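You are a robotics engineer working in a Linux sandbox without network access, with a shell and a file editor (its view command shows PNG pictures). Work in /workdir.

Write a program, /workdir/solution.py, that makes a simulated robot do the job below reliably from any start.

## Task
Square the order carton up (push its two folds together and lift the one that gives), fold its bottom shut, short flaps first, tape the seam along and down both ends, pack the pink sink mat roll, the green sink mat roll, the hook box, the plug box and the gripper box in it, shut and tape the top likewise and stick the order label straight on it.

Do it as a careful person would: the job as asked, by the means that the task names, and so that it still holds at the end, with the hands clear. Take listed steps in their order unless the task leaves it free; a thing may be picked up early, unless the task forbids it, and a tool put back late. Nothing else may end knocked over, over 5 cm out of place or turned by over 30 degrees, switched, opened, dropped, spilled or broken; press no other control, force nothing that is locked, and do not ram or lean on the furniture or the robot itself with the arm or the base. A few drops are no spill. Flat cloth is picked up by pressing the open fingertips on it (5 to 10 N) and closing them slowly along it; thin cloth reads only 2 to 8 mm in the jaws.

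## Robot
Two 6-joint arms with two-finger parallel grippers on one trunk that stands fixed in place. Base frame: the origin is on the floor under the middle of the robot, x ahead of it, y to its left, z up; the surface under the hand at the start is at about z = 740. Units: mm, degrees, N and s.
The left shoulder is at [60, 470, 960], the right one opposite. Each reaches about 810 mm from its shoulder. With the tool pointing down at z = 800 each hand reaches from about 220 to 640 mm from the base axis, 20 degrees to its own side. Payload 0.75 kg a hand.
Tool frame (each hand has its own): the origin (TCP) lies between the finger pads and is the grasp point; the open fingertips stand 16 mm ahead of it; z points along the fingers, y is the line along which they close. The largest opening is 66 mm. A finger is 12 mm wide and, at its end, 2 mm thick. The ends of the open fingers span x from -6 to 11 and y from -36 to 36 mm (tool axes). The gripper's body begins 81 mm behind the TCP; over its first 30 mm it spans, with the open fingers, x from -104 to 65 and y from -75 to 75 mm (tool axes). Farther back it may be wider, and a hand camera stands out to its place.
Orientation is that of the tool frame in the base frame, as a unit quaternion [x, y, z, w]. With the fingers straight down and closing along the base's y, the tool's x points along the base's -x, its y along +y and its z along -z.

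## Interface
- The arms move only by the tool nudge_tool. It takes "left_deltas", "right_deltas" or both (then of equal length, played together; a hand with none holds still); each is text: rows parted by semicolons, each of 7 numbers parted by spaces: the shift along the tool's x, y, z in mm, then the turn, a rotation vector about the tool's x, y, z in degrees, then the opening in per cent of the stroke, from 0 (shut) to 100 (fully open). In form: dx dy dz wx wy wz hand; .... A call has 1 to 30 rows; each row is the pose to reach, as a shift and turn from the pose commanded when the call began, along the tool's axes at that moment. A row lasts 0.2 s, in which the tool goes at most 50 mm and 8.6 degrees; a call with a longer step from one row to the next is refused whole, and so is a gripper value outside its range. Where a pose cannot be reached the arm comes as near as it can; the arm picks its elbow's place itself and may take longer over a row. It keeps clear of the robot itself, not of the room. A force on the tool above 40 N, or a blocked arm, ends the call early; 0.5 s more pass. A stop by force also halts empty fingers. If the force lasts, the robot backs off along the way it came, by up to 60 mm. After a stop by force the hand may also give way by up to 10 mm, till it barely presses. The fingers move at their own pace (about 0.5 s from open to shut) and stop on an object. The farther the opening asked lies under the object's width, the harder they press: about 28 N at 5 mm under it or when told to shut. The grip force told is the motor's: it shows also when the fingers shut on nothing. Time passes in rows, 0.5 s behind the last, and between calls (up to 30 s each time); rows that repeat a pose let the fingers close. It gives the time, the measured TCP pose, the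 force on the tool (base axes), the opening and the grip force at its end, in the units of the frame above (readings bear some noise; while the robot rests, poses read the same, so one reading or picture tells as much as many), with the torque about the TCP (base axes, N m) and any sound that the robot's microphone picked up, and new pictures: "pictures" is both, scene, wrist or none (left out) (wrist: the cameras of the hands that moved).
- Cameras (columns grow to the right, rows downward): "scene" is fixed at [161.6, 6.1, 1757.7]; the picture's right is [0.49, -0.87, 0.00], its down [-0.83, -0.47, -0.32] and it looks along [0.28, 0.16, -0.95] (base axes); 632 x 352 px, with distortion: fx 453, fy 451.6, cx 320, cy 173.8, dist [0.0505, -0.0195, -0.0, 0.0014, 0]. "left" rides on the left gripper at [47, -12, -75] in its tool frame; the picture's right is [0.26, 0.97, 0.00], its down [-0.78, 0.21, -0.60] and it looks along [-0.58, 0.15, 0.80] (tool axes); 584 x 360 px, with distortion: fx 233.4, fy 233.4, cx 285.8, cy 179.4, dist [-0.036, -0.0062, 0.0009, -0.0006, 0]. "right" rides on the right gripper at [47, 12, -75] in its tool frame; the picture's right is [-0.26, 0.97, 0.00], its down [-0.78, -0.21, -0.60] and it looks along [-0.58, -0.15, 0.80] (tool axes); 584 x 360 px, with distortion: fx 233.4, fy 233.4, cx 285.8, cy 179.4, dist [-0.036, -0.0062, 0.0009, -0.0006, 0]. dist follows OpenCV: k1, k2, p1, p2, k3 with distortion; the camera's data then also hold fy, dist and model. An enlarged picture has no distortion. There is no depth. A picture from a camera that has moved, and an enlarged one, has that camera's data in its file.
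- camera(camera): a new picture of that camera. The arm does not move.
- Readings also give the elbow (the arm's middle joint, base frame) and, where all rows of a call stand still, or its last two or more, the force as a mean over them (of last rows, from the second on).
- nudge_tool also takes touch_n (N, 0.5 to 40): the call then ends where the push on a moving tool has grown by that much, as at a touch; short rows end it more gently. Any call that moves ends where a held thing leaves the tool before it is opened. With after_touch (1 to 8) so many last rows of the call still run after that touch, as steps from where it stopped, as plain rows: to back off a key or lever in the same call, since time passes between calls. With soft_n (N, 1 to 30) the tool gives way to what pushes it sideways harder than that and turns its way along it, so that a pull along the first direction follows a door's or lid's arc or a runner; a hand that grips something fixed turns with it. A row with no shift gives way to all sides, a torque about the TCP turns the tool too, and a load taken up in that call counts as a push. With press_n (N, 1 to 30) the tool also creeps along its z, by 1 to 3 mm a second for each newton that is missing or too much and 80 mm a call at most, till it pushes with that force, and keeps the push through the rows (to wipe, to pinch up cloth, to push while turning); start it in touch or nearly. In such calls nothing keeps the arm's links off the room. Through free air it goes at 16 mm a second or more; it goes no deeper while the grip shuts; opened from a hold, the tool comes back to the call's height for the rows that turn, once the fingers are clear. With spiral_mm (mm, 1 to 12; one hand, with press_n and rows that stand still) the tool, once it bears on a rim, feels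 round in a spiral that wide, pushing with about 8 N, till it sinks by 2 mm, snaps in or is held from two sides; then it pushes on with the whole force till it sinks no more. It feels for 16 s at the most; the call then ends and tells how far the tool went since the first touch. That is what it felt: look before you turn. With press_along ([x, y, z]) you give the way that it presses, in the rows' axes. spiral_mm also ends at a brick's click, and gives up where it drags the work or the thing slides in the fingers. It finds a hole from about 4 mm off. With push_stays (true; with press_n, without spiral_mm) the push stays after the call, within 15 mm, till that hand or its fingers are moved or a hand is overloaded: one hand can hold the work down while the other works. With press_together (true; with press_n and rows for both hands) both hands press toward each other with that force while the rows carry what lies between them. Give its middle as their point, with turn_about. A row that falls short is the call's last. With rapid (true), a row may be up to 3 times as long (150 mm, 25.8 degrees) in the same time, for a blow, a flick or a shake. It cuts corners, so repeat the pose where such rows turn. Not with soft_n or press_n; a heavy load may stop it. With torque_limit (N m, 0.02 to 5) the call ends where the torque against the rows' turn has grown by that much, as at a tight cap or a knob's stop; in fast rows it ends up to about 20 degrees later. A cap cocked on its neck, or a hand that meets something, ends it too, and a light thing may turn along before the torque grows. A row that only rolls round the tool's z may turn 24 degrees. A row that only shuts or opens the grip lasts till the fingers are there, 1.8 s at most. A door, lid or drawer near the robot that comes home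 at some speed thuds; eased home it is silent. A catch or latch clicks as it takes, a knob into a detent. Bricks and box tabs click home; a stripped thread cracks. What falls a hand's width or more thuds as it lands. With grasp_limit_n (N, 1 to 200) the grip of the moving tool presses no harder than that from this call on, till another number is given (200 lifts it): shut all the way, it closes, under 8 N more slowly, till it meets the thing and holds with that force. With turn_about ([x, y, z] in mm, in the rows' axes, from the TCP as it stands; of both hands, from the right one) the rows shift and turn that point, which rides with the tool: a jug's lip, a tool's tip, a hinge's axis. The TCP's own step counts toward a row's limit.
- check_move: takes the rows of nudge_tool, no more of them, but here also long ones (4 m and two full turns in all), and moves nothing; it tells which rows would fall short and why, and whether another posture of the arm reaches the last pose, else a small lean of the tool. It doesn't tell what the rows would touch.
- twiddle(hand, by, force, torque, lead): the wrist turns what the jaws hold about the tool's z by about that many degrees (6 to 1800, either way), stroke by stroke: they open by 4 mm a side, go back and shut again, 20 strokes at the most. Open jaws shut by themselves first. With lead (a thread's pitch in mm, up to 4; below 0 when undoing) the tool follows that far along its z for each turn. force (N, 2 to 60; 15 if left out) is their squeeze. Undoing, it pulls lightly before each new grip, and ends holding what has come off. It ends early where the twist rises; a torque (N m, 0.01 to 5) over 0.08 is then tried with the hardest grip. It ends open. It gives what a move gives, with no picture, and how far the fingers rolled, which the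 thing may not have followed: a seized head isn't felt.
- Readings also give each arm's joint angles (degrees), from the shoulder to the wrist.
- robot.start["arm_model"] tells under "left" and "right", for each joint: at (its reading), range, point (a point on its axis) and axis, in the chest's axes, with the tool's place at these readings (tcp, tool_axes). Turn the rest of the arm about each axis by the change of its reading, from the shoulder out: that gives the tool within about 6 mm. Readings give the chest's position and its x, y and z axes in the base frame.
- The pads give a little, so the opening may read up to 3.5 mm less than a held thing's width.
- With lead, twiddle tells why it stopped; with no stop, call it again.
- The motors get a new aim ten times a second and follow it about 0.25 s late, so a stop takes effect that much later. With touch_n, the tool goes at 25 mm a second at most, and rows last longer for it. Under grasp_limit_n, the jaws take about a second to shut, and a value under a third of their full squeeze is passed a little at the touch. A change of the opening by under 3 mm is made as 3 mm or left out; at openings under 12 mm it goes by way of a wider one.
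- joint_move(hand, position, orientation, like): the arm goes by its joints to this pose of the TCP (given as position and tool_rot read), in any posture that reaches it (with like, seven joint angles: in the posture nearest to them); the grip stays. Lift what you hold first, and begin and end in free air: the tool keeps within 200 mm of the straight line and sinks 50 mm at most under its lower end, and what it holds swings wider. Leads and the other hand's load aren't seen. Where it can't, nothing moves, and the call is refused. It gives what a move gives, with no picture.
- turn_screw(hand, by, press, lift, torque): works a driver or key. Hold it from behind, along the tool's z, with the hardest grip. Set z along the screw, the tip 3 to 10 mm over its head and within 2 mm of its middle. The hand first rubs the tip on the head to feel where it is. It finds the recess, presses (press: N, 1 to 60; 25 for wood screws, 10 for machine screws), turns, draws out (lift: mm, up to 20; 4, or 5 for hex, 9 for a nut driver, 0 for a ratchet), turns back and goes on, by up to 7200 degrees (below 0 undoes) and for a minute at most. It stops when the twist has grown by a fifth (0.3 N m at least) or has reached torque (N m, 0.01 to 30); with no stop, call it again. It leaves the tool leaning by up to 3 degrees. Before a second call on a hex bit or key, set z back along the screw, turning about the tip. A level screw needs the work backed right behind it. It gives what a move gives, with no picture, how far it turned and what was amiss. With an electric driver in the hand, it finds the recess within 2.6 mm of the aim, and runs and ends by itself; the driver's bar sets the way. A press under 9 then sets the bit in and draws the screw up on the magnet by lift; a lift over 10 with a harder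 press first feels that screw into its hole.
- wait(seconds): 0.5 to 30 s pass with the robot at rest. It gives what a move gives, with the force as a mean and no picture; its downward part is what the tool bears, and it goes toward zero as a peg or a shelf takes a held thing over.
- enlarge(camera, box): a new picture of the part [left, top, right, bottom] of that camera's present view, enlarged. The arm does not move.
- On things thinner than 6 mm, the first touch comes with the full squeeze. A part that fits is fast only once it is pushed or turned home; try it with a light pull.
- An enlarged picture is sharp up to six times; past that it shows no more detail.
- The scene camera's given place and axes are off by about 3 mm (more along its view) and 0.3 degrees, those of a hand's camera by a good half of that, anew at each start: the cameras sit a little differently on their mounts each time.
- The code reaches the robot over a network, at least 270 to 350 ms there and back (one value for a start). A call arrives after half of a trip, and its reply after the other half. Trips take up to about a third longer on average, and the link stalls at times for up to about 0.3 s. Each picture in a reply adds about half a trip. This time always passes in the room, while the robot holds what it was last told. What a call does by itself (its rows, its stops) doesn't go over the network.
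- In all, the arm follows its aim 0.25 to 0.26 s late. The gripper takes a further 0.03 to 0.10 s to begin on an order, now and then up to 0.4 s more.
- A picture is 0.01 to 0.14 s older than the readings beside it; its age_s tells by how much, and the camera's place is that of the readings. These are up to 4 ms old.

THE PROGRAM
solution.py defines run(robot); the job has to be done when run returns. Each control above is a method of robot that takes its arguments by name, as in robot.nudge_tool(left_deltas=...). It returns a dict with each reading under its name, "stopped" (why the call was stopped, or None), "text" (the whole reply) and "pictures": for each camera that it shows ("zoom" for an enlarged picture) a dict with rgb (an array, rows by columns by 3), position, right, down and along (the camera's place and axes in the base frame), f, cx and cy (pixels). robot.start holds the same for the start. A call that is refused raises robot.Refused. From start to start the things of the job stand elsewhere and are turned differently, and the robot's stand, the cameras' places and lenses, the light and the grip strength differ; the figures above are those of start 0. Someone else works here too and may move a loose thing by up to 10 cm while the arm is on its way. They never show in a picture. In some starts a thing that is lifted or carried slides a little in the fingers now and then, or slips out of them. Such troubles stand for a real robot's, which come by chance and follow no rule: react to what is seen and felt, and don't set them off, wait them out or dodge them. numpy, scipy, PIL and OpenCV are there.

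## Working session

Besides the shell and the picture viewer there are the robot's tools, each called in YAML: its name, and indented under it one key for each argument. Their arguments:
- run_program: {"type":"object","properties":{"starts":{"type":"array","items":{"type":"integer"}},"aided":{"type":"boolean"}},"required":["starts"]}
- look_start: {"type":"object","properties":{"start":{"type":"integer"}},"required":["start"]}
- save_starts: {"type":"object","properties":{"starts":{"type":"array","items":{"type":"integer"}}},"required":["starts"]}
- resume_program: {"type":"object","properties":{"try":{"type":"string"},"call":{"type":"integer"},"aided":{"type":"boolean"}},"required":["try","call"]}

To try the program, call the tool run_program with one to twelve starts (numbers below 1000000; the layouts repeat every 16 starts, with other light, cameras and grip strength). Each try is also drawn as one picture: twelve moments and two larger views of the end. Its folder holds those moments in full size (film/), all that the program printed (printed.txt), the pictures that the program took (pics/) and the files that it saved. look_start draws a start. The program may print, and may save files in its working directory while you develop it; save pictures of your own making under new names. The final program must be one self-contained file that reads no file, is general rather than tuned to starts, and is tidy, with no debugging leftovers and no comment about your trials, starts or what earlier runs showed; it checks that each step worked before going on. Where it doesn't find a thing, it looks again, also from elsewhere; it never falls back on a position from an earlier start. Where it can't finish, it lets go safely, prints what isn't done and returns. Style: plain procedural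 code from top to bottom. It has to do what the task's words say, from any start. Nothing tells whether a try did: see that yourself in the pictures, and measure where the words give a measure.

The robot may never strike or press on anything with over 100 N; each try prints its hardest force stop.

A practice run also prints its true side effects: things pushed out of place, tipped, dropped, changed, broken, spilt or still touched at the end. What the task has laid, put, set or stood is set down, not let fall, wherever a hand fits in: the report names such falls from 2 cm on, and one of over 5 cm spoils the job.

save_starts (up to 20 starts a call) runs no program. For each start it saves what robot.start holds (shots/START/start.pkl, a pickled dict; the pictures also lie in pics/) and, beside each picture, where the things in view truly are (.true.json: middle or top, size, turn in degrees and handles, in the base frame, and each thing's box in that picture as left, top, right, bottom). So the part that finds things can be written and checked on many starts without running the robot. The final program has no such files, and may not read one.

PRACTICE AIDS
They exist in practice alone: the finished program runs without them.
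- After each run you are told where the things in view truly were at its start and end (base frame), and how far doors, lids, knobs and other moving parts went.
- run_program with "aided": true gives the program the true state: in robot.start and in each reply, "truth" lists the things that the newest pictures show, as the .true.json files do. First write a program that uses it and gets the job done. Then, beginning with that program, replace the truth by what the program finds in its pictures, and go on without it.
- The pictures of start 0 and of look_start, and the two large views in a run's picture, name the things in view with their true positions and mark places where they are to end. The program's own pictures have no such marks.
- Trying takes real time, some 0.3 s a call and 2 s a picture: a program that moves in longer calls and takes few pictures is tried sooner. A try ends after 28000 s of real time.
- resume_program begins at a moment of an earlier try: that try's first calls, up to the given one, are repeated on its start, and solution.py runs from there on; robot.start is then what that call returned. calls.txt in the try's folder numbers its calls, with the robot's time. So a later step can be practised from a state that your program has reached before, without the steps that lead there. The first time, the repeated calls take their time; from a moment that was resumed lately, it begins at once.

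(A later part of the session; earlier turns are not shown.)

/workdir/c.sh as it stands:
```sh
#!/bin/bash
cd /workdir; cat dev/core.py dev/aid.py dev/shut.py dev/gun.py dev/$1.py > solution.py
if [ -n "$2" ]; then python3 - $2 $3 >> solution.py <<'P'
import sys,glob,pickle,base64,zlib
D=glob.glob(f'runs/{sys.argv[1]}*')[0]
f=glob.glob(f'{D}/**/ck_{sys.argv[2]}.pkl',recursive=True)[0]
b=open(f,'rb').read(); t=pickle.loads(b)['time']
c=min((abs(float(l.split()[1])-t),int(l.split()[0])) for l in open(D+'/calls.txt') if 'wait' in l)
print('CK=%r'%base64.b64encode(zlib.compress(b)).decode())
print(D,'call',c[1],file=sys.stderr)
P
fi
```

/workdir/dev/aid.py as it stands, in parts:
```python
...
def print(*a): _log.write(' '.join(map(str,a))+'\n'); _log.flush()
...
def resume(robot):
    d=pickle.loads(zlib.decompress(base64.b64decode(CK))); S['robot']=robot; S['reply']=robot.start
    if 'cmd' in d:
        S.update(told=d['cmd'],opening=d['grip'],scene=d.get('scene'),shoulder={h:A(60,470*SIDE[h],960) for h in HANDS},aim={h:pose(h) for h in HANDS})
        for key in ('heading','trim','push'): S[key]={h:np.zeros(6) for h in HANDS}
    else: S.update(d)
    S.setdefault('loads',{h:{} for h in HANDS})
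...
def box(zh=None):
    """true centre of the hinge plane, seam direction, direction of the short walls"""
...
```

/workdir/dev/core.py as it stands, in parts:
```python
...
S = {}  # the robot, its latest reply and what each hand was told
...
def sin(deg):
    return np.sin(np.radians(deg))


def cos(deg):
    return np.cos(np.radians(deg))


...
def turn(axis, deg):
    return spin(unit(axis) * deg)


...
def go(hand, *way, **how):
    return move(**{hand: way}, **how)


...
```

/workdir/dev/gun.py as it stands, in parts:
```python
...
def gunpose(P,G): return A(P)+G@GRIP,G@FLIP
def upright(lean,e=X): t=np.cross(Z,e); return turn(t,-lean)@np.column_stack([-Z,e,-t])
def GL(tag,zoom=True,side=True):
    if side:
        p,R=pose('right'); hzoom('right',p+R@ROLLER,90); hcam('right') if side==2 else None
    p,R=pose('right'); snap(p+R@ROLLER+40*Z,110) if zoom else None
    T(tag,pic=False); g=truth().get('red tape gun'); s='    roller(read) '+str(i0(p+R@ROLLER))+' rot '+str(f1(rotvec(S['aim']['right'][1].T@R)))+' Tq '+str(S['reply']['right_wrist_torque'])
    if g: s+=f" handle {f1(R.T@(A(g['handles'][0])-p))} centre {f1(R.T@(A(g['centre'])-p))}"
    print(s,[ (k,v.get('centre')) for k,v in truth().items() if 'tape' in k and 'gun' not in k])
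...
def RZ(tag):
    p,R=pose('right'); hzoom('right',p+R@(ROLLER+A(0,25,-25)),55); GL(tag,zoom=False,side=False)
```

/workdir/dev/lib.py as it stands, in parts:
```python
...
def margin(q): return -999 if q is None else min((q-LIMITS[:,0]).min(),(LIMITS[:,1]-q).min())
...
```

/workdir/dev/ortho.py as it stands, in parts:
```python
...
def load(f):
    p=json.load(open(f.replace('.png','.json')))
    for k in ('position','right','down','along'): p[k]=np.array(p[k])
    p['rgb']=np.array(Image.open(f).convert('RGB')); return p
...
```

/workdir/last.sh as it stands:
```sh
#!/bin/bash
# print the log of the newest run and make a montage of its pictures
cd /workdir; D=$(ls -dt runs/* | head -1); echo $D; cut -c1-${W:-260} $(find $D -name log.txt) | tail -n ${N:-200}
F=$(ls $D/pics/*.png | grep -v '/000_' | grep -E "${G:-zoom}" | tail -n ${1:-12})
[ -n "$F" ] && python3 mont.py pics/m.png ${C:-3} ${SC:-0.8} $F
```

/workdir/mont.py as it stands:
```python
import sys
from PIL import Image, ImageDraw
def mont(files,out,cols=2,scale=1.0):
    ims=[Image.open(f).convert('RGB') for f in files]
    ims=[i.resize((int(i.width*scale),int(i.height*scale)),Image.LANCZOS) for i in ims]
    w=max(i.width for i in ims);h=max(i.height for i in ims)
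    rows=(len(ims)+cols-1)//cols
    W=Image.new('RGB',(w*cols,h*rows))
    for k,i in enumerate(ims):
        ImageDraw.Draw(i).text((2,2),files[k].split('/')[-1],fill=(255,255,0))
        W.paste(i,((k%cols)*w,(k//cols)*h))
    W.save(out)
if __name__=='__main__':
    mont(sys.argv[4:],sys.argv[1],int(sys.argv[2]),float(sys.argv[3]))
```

resume_program:
  try: "044_start15"
  call: 216
  aided: true

```text
start 15: the program ran to its end; ended at 383 s after 22 calls; force stops 0; side effects: order carton front bottom is still touched; order gun is still touched; picture: runs/050_start15/film.png
truly, at the start (base frame, mm): sink mat roll middle [410.0, 310.0, 760.0], turned 0.0 degrees; order carton inside top [395.0, 120.0, 828.0], turned -90.0 degrees; sink mat roll middle [410.0, 385.0, 760.0], turned 0.0 degrees; hook box middle [345.0, -230.0, 757.0], turned 0.0 degrees; plug box middle [440.0, -230.0, 757.0], turned 0.0 degrees; gripper box middle [530.0, -230.0, 755.0], turned 0.0 degrees; order label middle [620.0, 330.0, 815.0], turned -90.0 degrees; order carton left bottom flap middle [350.0, 155.0, 749.0], turned to 0.0 degrees (shut 90.0, open 0.0); order carton back bottom flap middle [346.0, -50.0, 752.0], turned to 0.0 degrees (shut 90.0, open 0.0); order carton left wall middle [440.0, 155.0, 749.0], turned to 2.0 degrees (shut 90.0, open 0.0); order carton front bottom flap middle [346.0, 120.0, 742.0], turned to 0.0 degrees (shut 90.0, open 0.0); order carton back wall middle [440.0, -50.0, 752.0], turned to 178.0 degrees (shut 90.0, open 0.0); order carton left top flap middle [530.0, 155.0, 749.0], turned to 0.0 degrees (shut 90.0, open 0.0); order carton back top flap middle [534.0, -50.0, 752.0], turned to 0.0 degrees (shut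 90.0, open 0.0); order carton front top flap middle [534.0, 120.0, 742.0], turned to 0.0 degrees (shut 90.0, open 0.0); label feeder middle [646.0, 330.0, 777.0], turned -90.0 degrees
truly, at the end (base frame, mm): order carton middle [390.0, 56.0, 876.0], turned -178.0 degrees; sink mat roll middle [413.0, 302.0, 760.0], turned 0.0 degrees; order carton inside top [393.0, -30.0, 921.0], turned -178.0 degrees; sink mat roll middle [410.0, 385.0, 760.0], turned 0.0 degrees; hook box middle [345.0, -230.0, 757.0], turned 0.0 degrees; plug box middle [440.0, -230.0, 757.0], turned 0.0 degrees; gripper box middle [530.0, -230.0, 755.0], turned 0.0 degrees; order label middle [620.0, 330.0, 815.0], turned -90.0 degrees; order carton front bottom flap middle [392.0, 13.0, 927.0], turned to 90.0 degrees (shut 90.0, open 0.0); red tape gun middle [157.0, -47.0, 967.0], turned 3.0 degrees; order carton left bottom flap middle [470.0, -27.0, 923.0], turned to 89.9 degrees (shut 90.0, open 0.0); order carton right bottom flap middle [313.0, -34.0, 923.0], turned to 89.9 degrees (shut 90.0, open 0.0); order carton back bottom flap middle [391.0, -74.0, 927.0], turned to 90.2 degrees (shut 90.0, open 0.0); order carton front top flap middle [390.0, 54.0, 783.0], turned to 2.5 degrees (shut 90.0, open 0.0); order carton right wall middle [269.0, -35.0, 876.0], turned to 88.5 degrees (shut 90.0, open 0.0); order carton back wall middle [392.0, -117.0, 876.0], turned to 91.5 degrees (shut 90.0, open 0.0)
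truly, parts that move: order carton left bottom flap turns from 90 (shut) to 0 (open) degrees: 0 at the start, 0 to 90 on the way, 89.9 at the end; order carton back bottom flap turns from 90 (shut) to 0 (open) degrees: 0 at the start, 0 to 90.2 on the way, 90.2 at the end; order carton left wall turns from 90 (shut) to 0 (open) degrees: 2 at the start, 2 to 88.5 on the way, 88.5 at the end; order carton front bottom flap turns from 90 (shut) to 0 (open) degrees: 0 at the start, 0 to 90 on the way, 90 at the end; order carton back wall turns from 90 (shut) to 0 (open) degrees: 178 at the start, 91.5 to 178 on the way, 91.5 at the end; order carton left top flap turns from 90 (shut) to 0 (open) degrees: 0 at the start, 0 to 0 on the way, 0 at the end; order carton back top flap turns from 90 (shut) to 0 (open) degrees: 0 at the start, 0 to 0 on the way, 0 at the end; order carton front top flap turns from 90 (shut) to 0 (open) degrees: 0 at the start, 0 to 2.5 on the way, 2.5 at the end
```

```bash
cd /workdir; N=80 ./last.sh 9 | sed 's/|l p.*|r/|r/; s/||.*//'
```

```text
runs/050_start15
a t=368 |r p[132,-43,1043] m[4,-1,0] u[0,1,-4] F[-2,0,0] w22 
    roller(read) [260, -45, 901] rot [-0.5, -1.0, 0.2] Tq [-0.12, 0.79, -0.02] handle [43.0, 0.4, -7.7] centre [-51.1, 13.3, -3.9] []
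-135,-32,52,4 t=371 |r p[129,-42,1036] m[1,0,-3] u[0,2,-1] F[-4,0,-2] w22 
    roller(read) [260, -41, 897] rot [0.8, 0.2, -1.1] Tq [-0.16, 0.75, -0.11] handle [43.9, 0.7, -8.6] centre [-50.2, 13.9, -5.1] []
-135,-35,52,5 t=372 |r p[134,-42,1038] m[5,0,2] u[0,2,-3] F[-2,-1,-1] w22 
    roller(read) [262, -41, 896] rot [-0.7, -0.0, -0.2] Tq [-0.1, 0.83, 0.0] handle [43.6, 0.8, -8.2] centre [-50.7, 13.2, -4.9] []
-135,-38,52,6 t=374 |r p[135,-41,1034] m[7,0,1] u[0,2,-4] F[-4,1,0] w22 
    roller(read) [263, -41, 892] rot [-0.4, -0.2, -0.3] Tq [-0.17, 0.88, -0.13] handle [43.0, 1.4, -7.8] centre [-51.2, 12.3, -5.2] []
   >> heard: rip
-135,-41,52,7 t=376 |r p[138,-42,1031] m[9,0,1] u[0,2,-5] F[-4,1,0] w23 
    roller(read) [268, -42, 891] rot [-0.7, -0.2, -1.1] Tq [-0.17, 0.93, -0.05] handle [43.3, 3.0, -7.3] centre [-51.4, 10.4, -4.6] []
-135,-44,58,7 t=378 |r p[131,-42,1012] m[17,0,-1] u[0,3,-4] F[-3,0,0] w24 
    roller(read) [274, -44, 886] rot [-0.8, -1.1, -0.6] Tq [-0.11, 0.9, -0.11] handle [42.4, 4.7, -8.4] centre [-52.9, 7.8, -5.4] []
-135,-46,64,7 t=380 |r p[117,-42,995] m[15,0,0] u[0,3,-4] F[-3,0,0] w24 
    roller(read) [272, -42, 884] rot [-0.6, -0.4, -0.5] Tq [-0.14, 0.92, -0.06] handle [42.6, 5.5, -7.8] centre [-52.7, 7.8, -6.2] []
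-135,-48,70,7 t=382 |r p[105,-42,978] m[14,0,1] u[0,3,-5] F[-4,1,-1] w24 
    roller(read) [270, -41, 883] rot [-0.2, 0.0, -0.1] Tq [0.04, 1.04, 0.04] handle [42.6, 6.2, -8.2] centre [-52.7, 7.7, -6.3] []
```

```bash
cd /workdir
cat > dev/e28.py <<'E'
def roll2(C,e,x,z,lean,press,n,tw):
    N=cos(n)*e+sin(n)*Z
    S['loads']['right']['press']=(press*N,ROLLER)
    go('right',gunpose(C+x*e+z*Z,turn(e,-tw)@upright(lean,e)),step=6,deg=4,give=25,free=N if press else None)
def run(robot):
    resume(robot)
    C,e,t=box(); C=C+6*Z-4*t
    for x,z,l,p,n,tw in ((-127,12,55,3,90,0),(-142,12,62,0,135,0),(-144,0,68,0,180,15),(-140,-3,68,0,180,15)):
        roll2(C,e,x,z,l,p,n,tw)
    RZ('a')
    for z in range(-4,-62,-4):
        roll2(C,e,-135,z,68,6,180,15); GL(f'{z}',zoom=False,side=False)
        if z%20==0: RZ('')
E
./c.sh e28 044 l
```

```text
runs/044_start15 call 216
```

resume_program:
  try: "044_start15"
  call: 216
  aided: true

```text
start 15: the program ran to its end; ended at 386 s after 24 calls; force stops 0; side effects: order carton front bottom is still touched; order gun is still touched; order gun does not stay where it was left; picture: runs/051_start15/film.png
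truly, at the start (base frame, mm): sink mat roll middle [410.0, 310.0, 760.0], turned 0.0 degrees; order carton inside top [395.0, 120.0, 828.0], turned -90.0 degrees; sink mat roll middle [410.0, 385.0, 760.0], turned 0.0 degrees; hook box middle [345.0, -230.0, 757.0], turned 0.0 degrees; plug box middle [440.0, -230.0, 757.0], turned 0.0 degrees; gripper box middle [530.0, -230.0, 755.0], turned 0.0 degrees; order label middle [620.0, 330.0, 815.0], turned -90.0 degrees; order carton left bottom flap middle [350.0, 155.0, 749.0], turned to 0.0 degrees (shut 90.0, open 0.0); order carton back bottom flap middle [346.0, -50.0, 752.0], turned to 0.0 degrees (shut 90.0, open 0.0); order carton left wall middle [440.0, 155.0, 749.0], turned to 2.0 degrees (shut 90.0, open 0.0); order carton front bottom flap middle [346.0, 120.0, 742.0], turned to 0.0 degrees (shut 90.0, open 0.0); order carton back wall middle [440.0, -50.0, 752.0], turned to 178.0 degrees (shut 90.0, open 0.0); order carton left top flap middle [530.0, 155.0, 749.0], turned to 0.0 degrees (shut 90.0, open 0.0); order carton back top flap middle [534.0, -50.0, 752.0], turned to 0.0 degrees (shut 90.0, open 0.0); order carton front top flap middle [534.0, 120.0, 742.0], turned to 0.0 degrees (shut 90.0, open 0.0); label feeder middle [646.0, 330.0, 777.0], turned -90.0 degrees
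truly, at the end (base frame, mm): order carton middle [390.0, 56.0, 876.0], turned -178.0 degrees; sink mat roll middle [413.0, 302.0, 760.0], turned 0.0 degrees; order carton inside top [393.0, -30.0, 921.0], turned -178.0 degrees; sink mat roll middle [410.0, 385.0, 760.0], turned 0.0 degrees; hook box middle [345.0, -230.0, 757.0], turned 0.0 degrees; plug box middle [440.0, -230.0, 757.0], turned 0.0 degrees; gripper box middle [530.0, -230.0, 755.0], turned 0.0 degrees; order label middle [620.0, 330.0, 815.0], turned -90.0 degrees; order carton front bottom flap middle [392.0, 13.0, 927.0], turned to 90.0 degrees (shut 90.0, open 0.0); red tape gun middle [155.0, -18.0, 957.0], turned -2.0 degrees; order carton left bottom flap middle [470.0, -27.0, 923.0], turned to 89.9 degrees (shut 90.0, open 0.0); order carton right bottom flap middle [313.0, -34.0, 923.0], turned to 89.9 degrees (shut 90.0, open 0.0); order carton back bottom flap middle [391.0, -74.0, 927.0], turned to 90.2 degrees (shut 90.0, open 0.0); order carton front top flap middle [390.0, 54.0, 783.0], turned to 2.5 degrees (shut 90.0, open 0.0); order carton right wall middle [269.0, -35.0, 876.0], turned to 88.5 degrees (shut 90.0, open 0.0); order carton back wall middle [392.0, -117.0, 876.0], turned to 91.5 degrees (shut 90.0, open 0.0)
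truly, parts that move: order carton left bottom flap turns from 90 (shut) to 0 (open) degrees: 0 at the start, 0 to 90 on the way, 89.9 at the end; order carton back bottom flap turns from 90 (shut) to 0 (open) degrees: 0 at the start, 0 to 90.2 on the way, 90.2 at the end; order carton left wall turns from 90 (shut) to 0 (open) degrees: 2 at the start, 2 to 88.5 on the way, 88.5 at the end; order carton front bottom flap turns from 90 (shut) to 0 (open) degrees: 0 at the start, 0 to 90 on the way, 90 at the end; order carton back wall turns from 90 (shut) to 0 (open) degrees: 178 at the start, 91.5 to 178 on the way, 91.5 at the end; order carton left top flap turns from 90 (shut) to 0 (open) degrees: 0 at the start, 0 to 0 on the way, 0 at the end; order carton back top flap turns from 90 (shut) to 0 (open) degrees: 0 at the start, 0 to 0 on the way, 0 at the end; order carton front top flap turns from 90 (shut) to 0 (open) degrees: 0 at the start, 0 to 2.5 on the way, 2.5 at the end
```

```bash
cd /workdir; N=80 ./last.sh 9 | sed 's/|l p.*|r/|r/; s/||.*//'
```

```text
runs/051_start15
a t=368 |r p[87,-15,1022] m[-1,0,-1] u[3,0,-2] F[-1,-4,-3] w22 
    roller(read) [249, -39, 925] rot [0.2, 0.0, 0.2] Tq [-0.07, 0.2, 0.06] handle [42.6, -1.5, -8.1] centre [-50.9, 15.7, -3.2] []
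   >> heard: rip
-4 t=370 |r p[101,-16,1021] m[7,-1,-1] u[3,1,-2] F[-6,-4,-3] w23 
    roller(read) [266, -41, 928] rot [-0.1, -0.7, -1.3] Tq [-0.07, 0.94, -0.18] handle [43.7, 3.4, -8.5] centre [-51.1, 9.8, -2.1] []
-8 t=371 |r p[103,-15,1017] m[10,0,0] u[3,1,-1] F[-5,0,-2] w23 
    roller(read) [266, -41, 922] rot [0.1, -0.6, -0.3] Tq [-0.14, 0.61, -0.18] handle [44.2, 3.2, -8.2] centre [-50.9, 10.1, -2.7] []
-12 t=372 |r p[103,-14,1015] m[10,1,1] u[3,0,-3] F[-4,0,-2] w23 
    roller(read) [266, -37, 918] rot [-0.2, 0.0, -0.1] Tq [-0.14, 0.76, -0.19] handle [43.9, 3.7, -8.5] centre [-50.6, 9.8, -2.8] []
-16 t=373 |r p[103,-15,1010] m[10,0,1] u[3,1,-4] F[-3,1,0] w23 
    roller(read) [267, -38, 914] rot [-0.4, 0.2, -0.3] Tq [-0.13, 0.69, -0.15] handle [44.0, 4.1, -8.3] centre [-50.6, 9.9, -2.9] []
   >> heard: rip
-20 t=374 |r p[103,-14,1004] m[10,0,-1] u[3,0,-2] F[-4,1,-1] w23 
    roller(read) [266, -39, 908] rot [0.3, -0.1, -0.0] Tq [0.09, 0.83, -0.05] handle [44.1, 3.7, -8.8] centre [-50.7, 9.2, -2.7] []
 t=374 |r p[103,-14,1004] m[10,0,-1] u[3,0,-2] F[-4,1,-1] w23 
    roller(read) [266, -39, 908] rot [0.3, -0.1, -0.0] Tq [0.09, 0.83, -0.05] handle [44.1, 3.7, -8.8] centre [-50.7, 9.2, -2.7] []
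-24 t=376 |r p[105,-15,1002] m[11,0,1] u[3,1,-3] F[-3,0,0] w23 
    roller(read) [267, -41, 905] rot [-0.2, -0.4, 0.4] Tq [-0.15, 0.77, -0.23] handle [43.5, 3.8, -8.2] centre [-51.3, 9.7, -2.6] []
-28 t=377 |r p[103,-14,997] m[10,0,0] u[3,1,-3] F[-5,0,1] w23 
    roller(read) [266, -38, 901] rot [0.2, 0.4, -0.2] Tq [-0.17, 0.74, -0.24] handle [44.0, 4.3, -8.4] centre [-50.9, 9.4, -3.1] []
-32 t=378 |r p[105,-14,994] m[11,1,1] u[3,0,-4] F[-5,0,-1] w23 
    roller(read) [267, -38, 897] rot [-0.2, -0.1, 0.2] Tq [-0.15, 0.92, -0.24] handle [43.6, 4.1, -8.5] centre [-50.3, 9.6, -2.4] []
-36 t=379 |r p[104,-15,990] m[11,0,1] u[3,1,-4] F[-4,0,0] w23 
    roller(read) [267, -39, 893] rot [-0.2, -0.1, 0.1] Tq [-0.15, 0.87, -0.22] handle [44.2, 4.0, -8.4] centre [-50.7, 9.3, -3.3] []
-40 t=380 |r p[104,-15,985] m[10,0,-1] u[3,1,-3] F[-5,0,-1] w23 
    roller(read) [267, -39, 889] rot [0.4, -0.0, -0.4] Tq [-0.12, 0.68, -0.22] handle [44.2, 3.8, -8.2] centre [-50.3, 9.5, -2.5] []
 t=380 |r p[104,-15,985] m[10,0,-1] u[3,1,-3] F[-5,0,-1] w23 
    roller(read) [267, -39, 889] rot [0.4, -0.0, -0.4] Tq [-0.12, 0.68, -0.22] handle [44.2, 3.8, -8.2] centre [-50.3, 9.5, -2.5] []
-44 t=382 |r p[104,-14,982] m[11,1,0] u[3,1,-4] F[-4,0,0] w23 
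    roller(read) [267, -38, 885] rot [0.1, 0.2, -0.0] Tq [-0.18, 0.64, -0.14] handle [44.5, 4.3, -9.0] centre [-50.4, 9.7, -3.4] []
-48 t=383 |r p[105,-14,978] m[12,0,1] u[3,1,-4] F[-4,1,0] w23 
    roller(read) [268, -40, 881] rot [-0.3, -0.3, 0.3] Tq [-0.16, 0.89, -0.18] handle [44.3, 3.8, -8.9] centre [-50.5, 9.8, -2.4] []
-52 t=384 |r p[104,-15,973] m[11,0,-1] u[3,1,-3] F[-4,1,-1] w23 
    roller(read) [267, -39, 876] rot [-0.1, -0.1, -0.0] Tq [-0.12, 0.76, -0.2] handle [44.4, 4.3, -8.6] centre [-50.4, 9.7, -2.5] []
-56 t=385 |r p[104,-15,969] m[11,0,0] u[3,1,-3] F[-3,1,0] w23 
    roller(read) [268, -38, 873] rot [-0.0, 0.2, -0.2] Tq [-0.2, 0.65, -0.13] handle [44.2, 4.2, -8.4] centre [-50.7, 9.3, -2.8] []
-60 t=386 |r p[104,-14,966] m[11,1,0] u[3,1,-3] F[-4,2,-1] w23 
    roller(read) [268, -38, 869] rot [-0.0, 0.2, -0.2] Tq [-0.16, 0.65, -0.12] handle [44.4, 4.7, -8.8] centre [-50.5, 9.7, -3.3] []
 t=386 |r p[104,-14,966] m[11,1,0] u[3,1,-3] F[-4,2,-1] w23 
    roller(read) [268, -38, 869] rot [-0.0, 0.2, -0.2] Tq [-0.16, 0.65, -0.12] handle [44.4, 4.7, -8.8] centre [-50.5, 9.7, -3.3] []
```

View /workdir/pics/m.png

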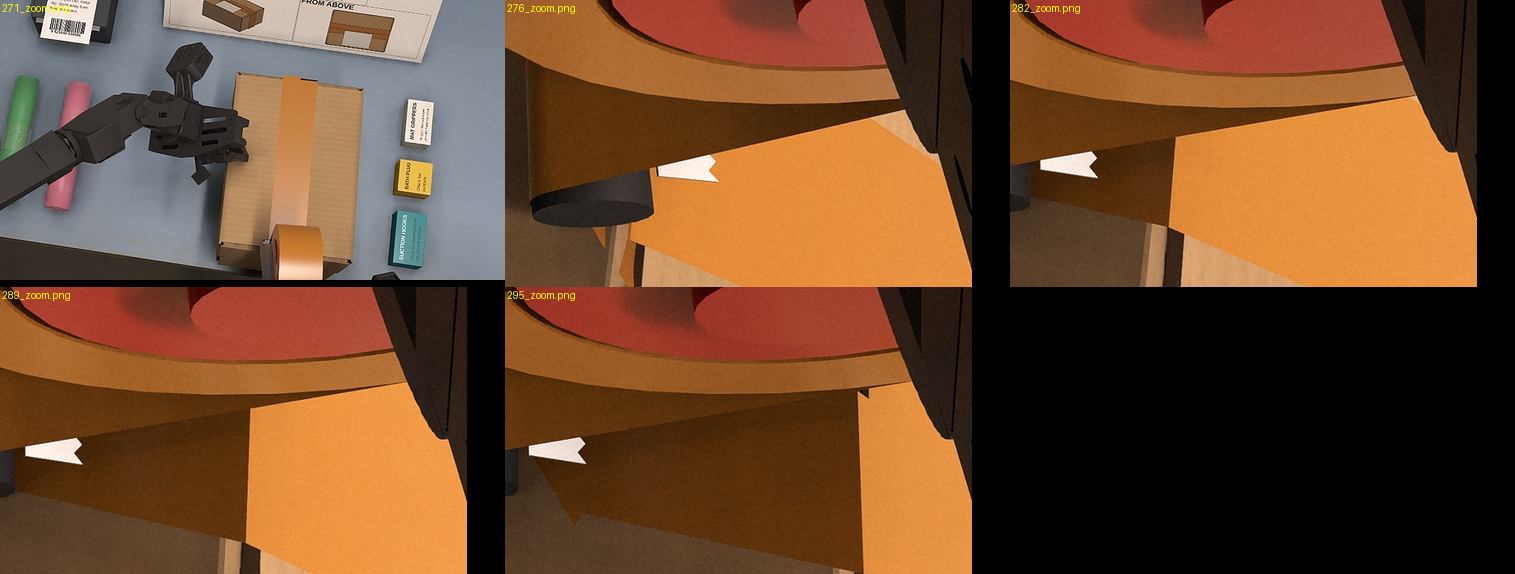

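```bash
cd /workdir
cat > dev/e28.py <<'E'
def roll2(C,e,x,z,lean,press,n,tw=0,yaw=0):
    N=cos(n)*e+sin(n)*Z
    S['loads']['right']['press']=(press*N,ROLLER)
    go('right',gunpose(C+x*e+z*Z,turn(Z,yaw)@turn(e,-tw)@upright(lean,e)),step=6,deg=4,give=25,free=N if press else None)
def run(robot):
    resume(robot)
    C,e,t=box(); C=C+6*Z-4*t
    for a in ((-135,-32,68,5,180),(-135,-46,68,5,180),(-135,-46,50,3,180),(-135,-46,40,3,180),(-137,-46,32,3,180),(-140,-46,24,3,180),(-142,-46,16,3,180),(-160,-46,40,0,180),(-160,-46,40,0,180,30),(-160,-46,40,0,180,0,-30),(-160,-46,40,0,180,0,25),(-190,-90,10,0,180)):
        roll2(C,e,*a); RZ(f'{a}')
E
./c.sh e28 050 m
```

```text
runs/050_start15 call 224
```

resume_program:
  try: "050_start15"
  call: 224
  aided: true

```text
start 15: the program ran to its end; ended at 408 s after 25 calls; force stops 0; side effects: order carton front bottom is still touched; order gun is still touched; picture: runs/052_start15/film.png
truly, at the start (base frame, mm): sink mat roll middle [410.0, 310.0, 760.0], turned 0.0 degrees; order carton inside top [395.0, 120.0, 828.0], turned -90.0 degrees; sink mat roll middle [410.0, 385.0, 760.0], turned 0.0 degrees; hook box middle [345.0, -230.0, 757.0], turned 0.0 degrees; plug box middle [440.0, -230.0, 757.0], turned 0.0 degrees; gripper box middle [530.0, -230.0, 755.0], turned 0.0 degrees; order label middle [620.0, 330.0, 815.0], turned -90.0 degrees; order carton left bottom flap middle [350.0, 155.0, 749.0], turned to 0.0 degrees (shut 90.0, open 0.0); order carton back bottom flap middle [346.0, -50.0, 752.0], turned to 0.0 degrees (shut 90.0, open 0.0); order carton left wall middle [440.0, 155.0, 749.0], turned to 2.0 degrees (shut 90.0, open 0.0); order carton front bottom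 flap middle [346.0, 120.0, 742.0], turned to 0.0 degrees (shut 90.0, open 0.0); order carton back wall middle [440.0, -50.0, 752.0], turned to 178.0 degrees (shut 90.0, open 0.0); order carton left top flap middle [530.0, 155.0, 749.0], turned to 0.0 degrees (shut 90.0, open 0.0); order carton back top flap middle [534.0, -50.0, 752.0], turned to 0.0 degrees (shut 90.0, open 0.0); order carton front top flap middle [534.0, 120.0, 742.0], turned to 0.0 degrees (shut 90.0, open 0.0); label feeder middle [646.0, 330.0, 777.0], turned -90.0 degrees
truly, at the end (base frame, mm): order carton middle [390.0, 56.0, 876.0], turned -178.0 degrees; sink mat roll middle [413.0, 302.0, 760.0], turned 0.0 degrees; order carton inside top [393.0, -30.0, 921.0], turned -178.0 degrees; sink mat roll middle [410.0, 385.0, 760.0], turned 0.0 degrees; hook box middle [345.0, -230.0, 757.0], turned 0.0 degrees; plug box middle [440.0, -230.0, 757.0], turned 0.0 degrees; gripper box middle [530.0, -230.0, 755.0], turned 0.0 degrees; order label middle [620.0, 330.0, 815.0], turned -90.0 degrees; order carton front bottom flap middle [392.0, 13.0, 927.0], turned to 90.0 degrees (shut 90.0, open 0.0); red tape gun middle [206.0, -13.0, 988.0], turned 26.0 degrees; order carton left bottom flap middle [470.0, -27.0, 923.0], turned to 89.8 degrees (shut 90.0, open 0.0); order carton right bottom flap middle [313.0, -34.0, 923.0], turned to 89.8 degrees (shut 90.0, open 0.0); order carton back bottom flap middle [391.0, -74.0, 927.0], turned to 90.1 degrees (shut 90.0, open 0.0); order carton left wall middle [513.0, -26.0, 876.0], turned to 88.5 degrees (shut 90.0, open 0.0); order carton front top flap middle [390.0, 55.0, 783.0], turned to 2.5 degrees (shut 90.0, open 0.0); order carton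 right wall middle [269.0, -35.0, 876.0], turned to 88.5 degrees (shut 90.0, open 0.0)
truly, parts that move: order carton left bottom flap turns from 90 (shut) to 0 (open) degrees: 0 at the start, 0 to 90 on the way, 89.8 at the end; order carton back bottom flap turns from 90 (shut) to 0 (open) degrees: 0 at the start, 0 to 90.2 on the way, 90.1 at the end; order carton left wall turns from 90 (shut) to 0 (open) degrees: 2 at the start, 2 to 88.5 on the way, 88.5 at the end; order carton front bottom flap turns from 90 (shut) to 0 (open) degrees: 0 at the start, 0 to 90 on the way, 90 at the end; order carton back wall turns from 90 (shut) to 0 (open) degrees: 178 at the start, 91.5 to 178 on the way, 91.5 at the end; order carton left top flap turns from 90 (shut) to 0 (open) degrees: 0 at the start, 0 to 0 on the way, 0 at the end; order carton back top flap turns from 90 (shut) to 0 (open) degrees: 0 at the start, 0 to 0 on the way, 0 at the end; order carton front top flap turns from 90 (shut) to 0 (open) degrees: 0 at the start, 0 to 2.5 on the way, 2.5 at the end
```

```bash
cd /workdir; N=80 ./last.sh 12 | sed 's/|l p.*|r/|r/; s/||.*//'
```

```text
runs/052_start15
   >> heard: rip
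(-135,-32,68,5,180) t=373 |r p[104,-41,998] m[10,0,0] u[0,2,-4] F[-2,1,0] w23 
    roller(read) [267, -41, 898] rot [-0.6, -0.6, -0.4] Tq [-0.13, 0.74, -0.04] handle [42.7, 4.4, -7.8] centre [-52.1, 9.7, -6.8] []
(-135,-46,68,5,180) t=375 |r p[104,-41,984] m[10,0,0] u[0,2,-4] F[-1,0,-1] w23 
    roller(read) [267, -40, 884] rot [-0.2, -0.2, -0.4] Tq [-0.12, 0.61, 0.0] handle [42.7, 4.4, -7.1] centre [-52.0, 9.6, -6.9] []
(-135,-46,50,3,180) t=379 |r p[142,-38,1028] m[9,1,-1] u[0,2,-3] F[-1,0,-9] w23 
    roller(read) [265, -38, 882] rot [0.6, 0.0, -0.1] Tq [0.12, 0.26, 0.03] handle [43.2, 4.2, -6.6] centre [-51.7, 9.2, -6.3] []
(-135,-46,40,3,180) t=381 |r p[170,-39,1048] m[9,-1,0] u[0,3,-3] F[0,0,-8] w23 
    roller(read) [266, -39, 883] rot [0.2, 0.2, -0.3] Tq [0.06, 0.21, 0.04] handle [43.0, 3.4, -6.6] centre [-52.4, 9.2, -6.3] []
(-137,-46,32,3,180) t=383 |r p[192,-38,1061] m[9,0,1] u[0,3,-4] F[-1,-1,-7] w23 
    roller(read) [265, -39, 884] rot [-0.1, -0.0, -0.4] Tq [-0.05, 0.17, -0.15] handle [42.8, 3.6, -6.3] centre [-51.7, 8.8, -5.2] []
(-140,-46,24,3,180) t=386 |r p[210,-36,1069] m[5,1,1] u[0,3,-5] F[-4,-3,-3] w23 
    roller(read) [257, -37, 884] rot [0.6, 0.5, -0.0] Tq [-0.14, 0.29, -0.17] handle [43.2, 3.5, -5.8] centre [-52.4, 9.1, -5.3] []
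(-142,-46,16,3,180) t=388 |r p[230,-34,1076] m[1,2,4] u[0,1,-8] F[-7,-3,-1] w23 
    roller(read) [251, -37, 887] rot [0.5, 0.3, -0.1] Tq [-0.1, 0.42, -0.18] handle [42.2, 3.4, -6.1] centre [-53.1, 9.2, -5.6] []
(-160,-46,40,0,180) t=393 |r p[135,-40,1042] m[0,0,-6] u[0,1,-2] F[0,3,-6] w23 
    roller(read) [224, -42, 873] rot [-0.3, -0.4, 2.4] Tq [-0.01, 0.24, -0.05] handle [42.1, 3.9, -6.9] centre [-52.0, 9.7, -6.4] []
(-160,-46,40,0,180,30) t=397 |r p[133,43,1024] m[1,0,0] u[0,1,-2] F[-1,-5,-3] w22 
    roller(read) [230, -41, 882] rot [0.7, -0.2, 0.6] Tq [-0.01, 0.27, 0.11] handle [36.8, 1.3, -14.1] centre [-55.3, 14.7, 9.3] []
   >> right hand out of reach, approached as far as the arm can: row 5 (row 5: joint 4 at its end (1 is at the shoulder); short by 4.0 mm and 5.0 degrees)
(-160,-46,40,0,180,0,-30) t=399 |r p[141,31,1033] m[-8,23,-15] u[7,-21,12] F[2,6,-4] w22 
    roller(read) [233, -39, 881] rot [27.0, -1.3, -5.1] Tq [-0.13, 0.3, -0.01] handle [37.6, 2.4, -15.0] centre [-53.2, 16.4, 9.4] []
(-160,-46,40,0,180,0,25) t=404 |r p[178,-59,1087] m[33,21,39] u[-12,-19,-12] F[-5,-3,-4] w22 
    roller(read) [241, -37, 909] rot [20.7, 3.9, 10.1] Tq [-0.12, 0.1, -0.1] handle [38.0, 1.2, -15.1] centre [-52.1, 14.0, 8.9] []
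   >> heard: snap
(-190,-90,10,0,180) t=408 |r p[188,-16,1040] m[-13,22,10] u[1,-22,-12] F[-3,-1,3] w22 
    roller(read) [182, -63, 855] rot [21.6, -8.9, 4.9] Tq [0.04, 0.2, 0.18] handle [39.2, 0.6, -14.4] centre [-52.5, 15.0, 5.8] []
```

View /workdir/pics/m.png

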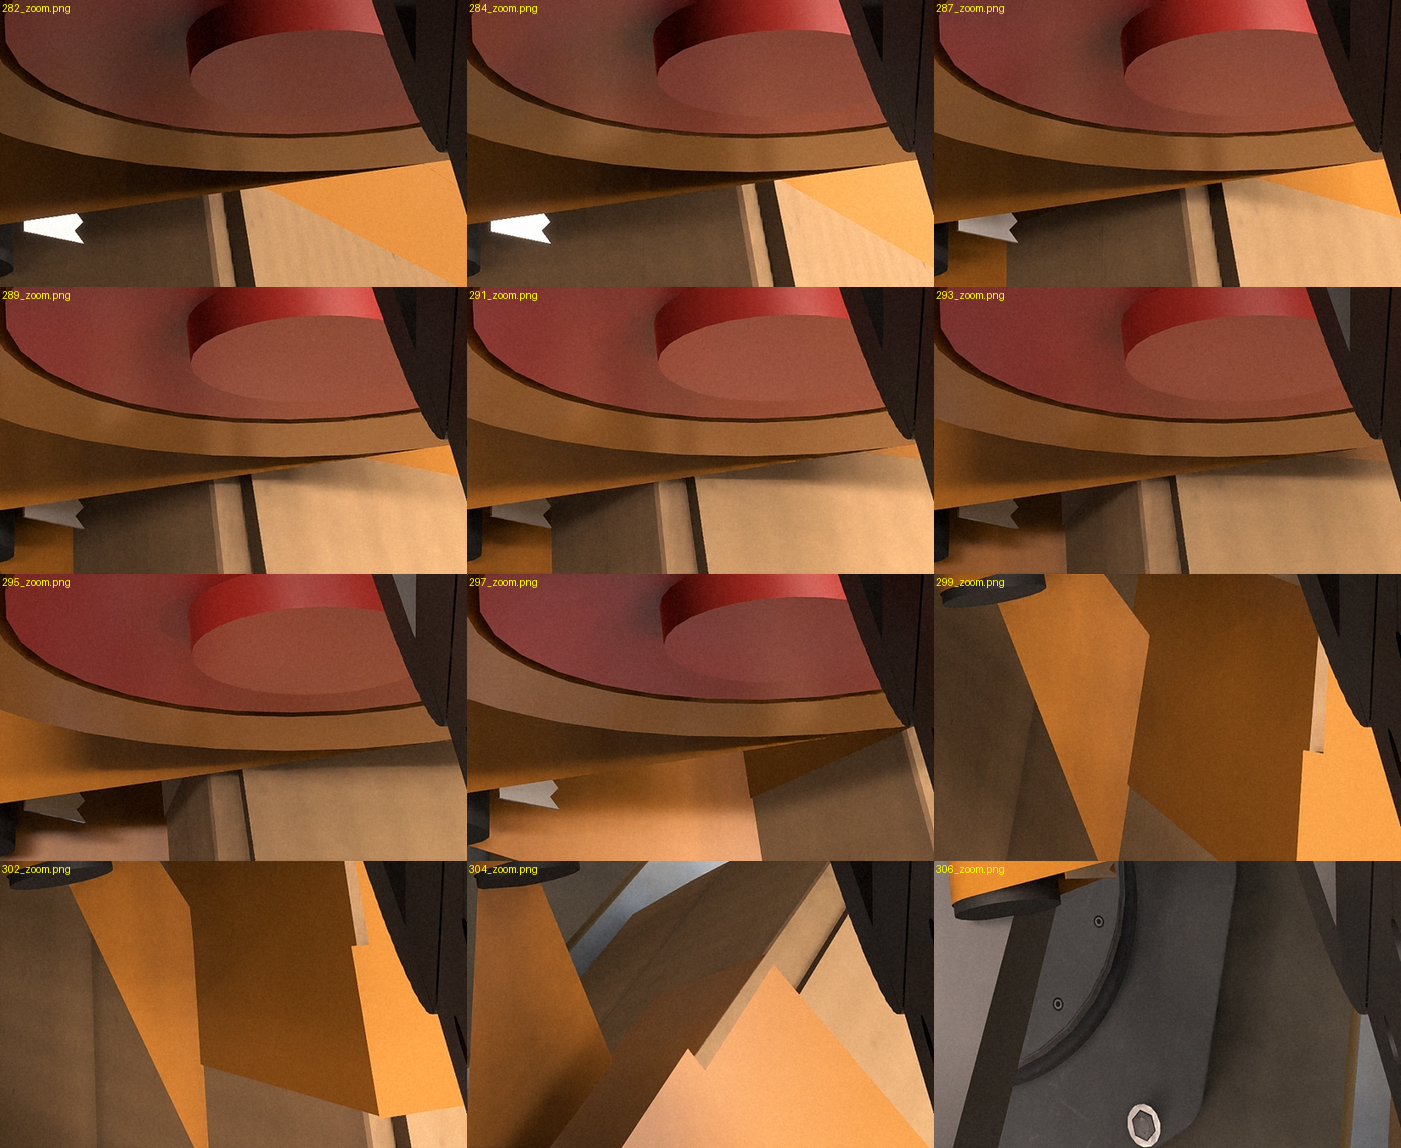

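```bash
cd /workdir
ls shots/0 shots/0/pics; cat shots/0/pics/*left.true.json | head -c 1800; echo; cat shots/0/pics/*left.json; cat dev/ortho.py; python3 -c "
import cv2,pickle;print(cv2.__version__);s=pickle.load(open('shots/0/start.pkl','rb'));print(s['arm_model']);print(s['pictures']['left'].keys())"
```

```text
shots/0:
pics
start.pkl

shots/0/pics:
000_left.json
000_left.png
000_left.true.json
000_right.json
000_right.png
000_right.true.json
000_scene.json
000_scene.png
000_scene.true.json
{"time_s": 0.0, "things": [{"name": "sink mat roll", "centre": [434.0, 317.0, 760.0], "size": [200.0, 40.0, 40.0], "yaw": -169.0, "tilt": 0, "foot_top_z": [740.0, 780.0], "box": [283, 52, 321, 172]}, {"name": "order carton inside", "top": [395.0, 120.0, 828.0], "size": [228.0, 158.0], "yaw": -90.0}, {"name": "sink mat roll", "centre": [459.0, 410.0, 760.0], "size": [200.0, 40.0, 40.0], "yaw": 176.0, "tilt": 0, "foot_top_z": [740.0, 780.0], "box": [310, 87, 381, 190]}, {"name": "hook box", "centre": [349.0, -274.0, 757.0], "size": [80.0, 45.0, 35.0], "yaw": 10.0, "tilt": 0, "foot_top_z": [740.0, 775.0]}, {"name": "plug box", "centre": [463.0, -256.0, 757.0], "size": [50.0, 50.0, 35.0], "yaw": -83.0, "tilt": 0, "foot_top_z": [740.0, 775.0], "box": [-36, 51, -27, 70]}, {"name": "gripper box", "centre": [543.0, -245.0, 755.0], "size": [70.0, 40.0, 30.0], "yaw": 88.0, "tilt": 0, "foot_top_z": [740.0, 770.0], "box": [-43, 82, -8, 118]}, {"name": "order label", "centre": [657.0, 324.0, 815.0], "size": [76.0, 114.0, 0.0], "yaw": -77.0, "tilt": 0, "foot_top_z": [814.0, 816.0], "box": [252, 209, 291, 248]}, {"name": "order carton left bottom flap", "centre": [350.0, 155.0, 749.0], "handles": [[315.0, 128.0, 750.0]], "moves": "turns", "axis": [0.0, -1.0, 0.03], "pivot": [393.0, 155.0, 749.0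], "now": 0.0, "shut_open": [90.0, 0.0], "box": [146, -24, 273, 81]}, {"name": "order carton back bottom flap", "centre": [346.0, -50.0, 752.0], "handles": [[311.0, -89.0, 752.0]], "moves": "turns", "axis": [0.0, -1.0, 0.0], "pivot": [389.0, -50.0, 752.0], "now": 0.0, "shut_open": [90.0, 0.0], "box": [-32, -43, 151, 64]}, {"name": "order carton left wall", "centre": [440.0, 155.0, 749.0], "moves": "turns", "axis": [-1.0, 0.0, 0.0], "pivot": [440.0, 70.0, 750.0], "now": 2.0, "shut_open": [90.0, 0
{"position": [298.9, 221.9, 1144.9], "right": [-0.2529, 0.9673, 0.0159], "down": [0.7855, 0.1956, 0.5871], "along": [0.5648, 0.161, -0.8094], "f": 233.4, "cx": 285.8, "cy": 179.4, "fy": 233.4, "dist": [-0.036, -0.0062, 0.0009, -0.0006, 0], "model": "radial", "age_s": 0.024}import numpy as np, json, cv2, sys
from PIL import Image
def load(f):
    p=json.load(open(f.replace('.png','.json')))
    for k in ('position','right','down','along'): p[k]=np.array(p[k])
    p['rgb']=np.array(Image.open(f).convert('RGB')); return p
def proj(p,X):
    d=np.asarray(X,float)-p['position']; z=d@p['along']; x=d@p['right']/z; y=d@p['down']/z
    if 'dist' in p:
        k1,k2,p1,p2,k3=p['dist']; r2=x*x+y*y; s=1+k1*r2+k2*r2*r2
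        x,y=x*s+2*p1*x*y+p2*(r2+2*x*x),y*s+p1*(r2+2*y*y)+2*p2*x*y
    return np.stack([p['cx']+p['f']*x,p['cy']+p.get('fy',p['f'])*y],-1)
def ortho(p,x0,x1,y0,y1,z,s=3,grid=20):
    xs=np.arange(x1,x0,-1/s); ys=np.arange(y1,y0,-1/s)
    X=np.stack([*np.meshgrid(xs,ys,indexing='ij'),np.full((len(xs),len(ys)),z)],-1)
    uv=proj(p,X).astype(np.float32)
    im=cv2.remap(p['rgb'],uv[...,0],uv[...,1],cv2.INTER_CUBIC)
    if grid:
        ov=im.copy()
        for x in range(int(np.ceil(x0/grid))*grid,int(x1),grid):
            r=int(round((x1-x)*s)); cv2.line(ov,(0,r),(im.shape[1],r),(255,255,0),1); cv2.putText(im,str(x),(0,r),0,.35,(255,255,255))
        for y in range(int(np.ceil(y0/grid))*grid,int(y1),grid):
            c=int(round((y1-y)*s)); cv2.line(ov,(c,0),(c,im.shape[0]),(255,255,0),1); cv2.putText(im,str(y),(c,10),0,.35,(255,255,255))
        im=cv2.addWeighted(im,.75,ov,.25,0)
    return im
4.12.0
{'left': {'at': [39.41, 2.78, 0.0, 84.94, 0.0, 93.5, 39.14], 'range': [[-175.0, 175.0], [-104.0, 70.0], [0.0, 0.0], [2.0, 178.0], [-175.0, 175.0], [-105.0, 126.0], [-175.0, 175.0]], 'point': [[60.0, 470.0, -48.0], [60.0, 470.0, 0.0], [60.0, 470.0, 0.0], [117.2, 423.0, 296.8], [271.6, 296.1, 304.7], [348.8, 232.7, 308.7], [347.1, 234.1, 204.0]], 'axis': [[0.0, 0.0, -1.0], [0.6348, 0.7727, 0.0], [0.0, 0.0, 0.0], [0.6348, 0.7727, 0.0], [-0.7721, 0.6343, -0.0398], [0.6348, 0.7727, 0.0001], [0.0164, -0.0136, 0.9998]], 'slides': [False, False, False, False, False, False, False], 'tcp': [345.6, 235.4, 109.0], 'tool_axes': [[-0.9999, 0.0037, 0.0157], [0.0039, 0.9999, 0.0135], [-0.0156, 0.0136, -0.9998]]}, 'right': {'at': [61.16, 22.16, 0.0, 55.6, 0.12, 103.53, 60.85], 'range': [[-175.0, 175.0], [-104.0, 70.0], [0.0, 0.0], [2.0, 178.0], [-175.0, 175.0], [-105.0, 126.0], [-175.0, 175.0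]], 'point': [[60.0, -470.0, -48.1], [60.0, -470.0, 0.0], [60.0, -470.0, 0.0], [141.2, -322.6, 255.4], [235.5, -151.4, 297.8], [282.6, -65.8, 319.0], [281.3, -67.7, 214.3]], 'axis': [[0.0, 0.0, 1.0], [-0.8759, 0.4824, 0.0], [0.0, 0.0, 0.0], [-0.8759, 0.4824, 0.0], [0.4715, 0.856, 0.212], [-0.8761, 0.4821, 0.002], [-0.0126, -0.0187, -0.9997]], 'slides': [False, False, False, False, False, False, False], 'tcp': [280.2, -69.5, 119.3], 'tool_axes': [[-0.9999, -0.0049, 0.0119], [-0.0051, 0.9998, -0.0187], [-0.0118, -0.0187, -0.9998]]}}
dict_keys(['position', 'right', 'down', 'along', 'f', 'cx', 'cy', 'fy', 'dist', 'model', 'age_s', 'rgb'])
```

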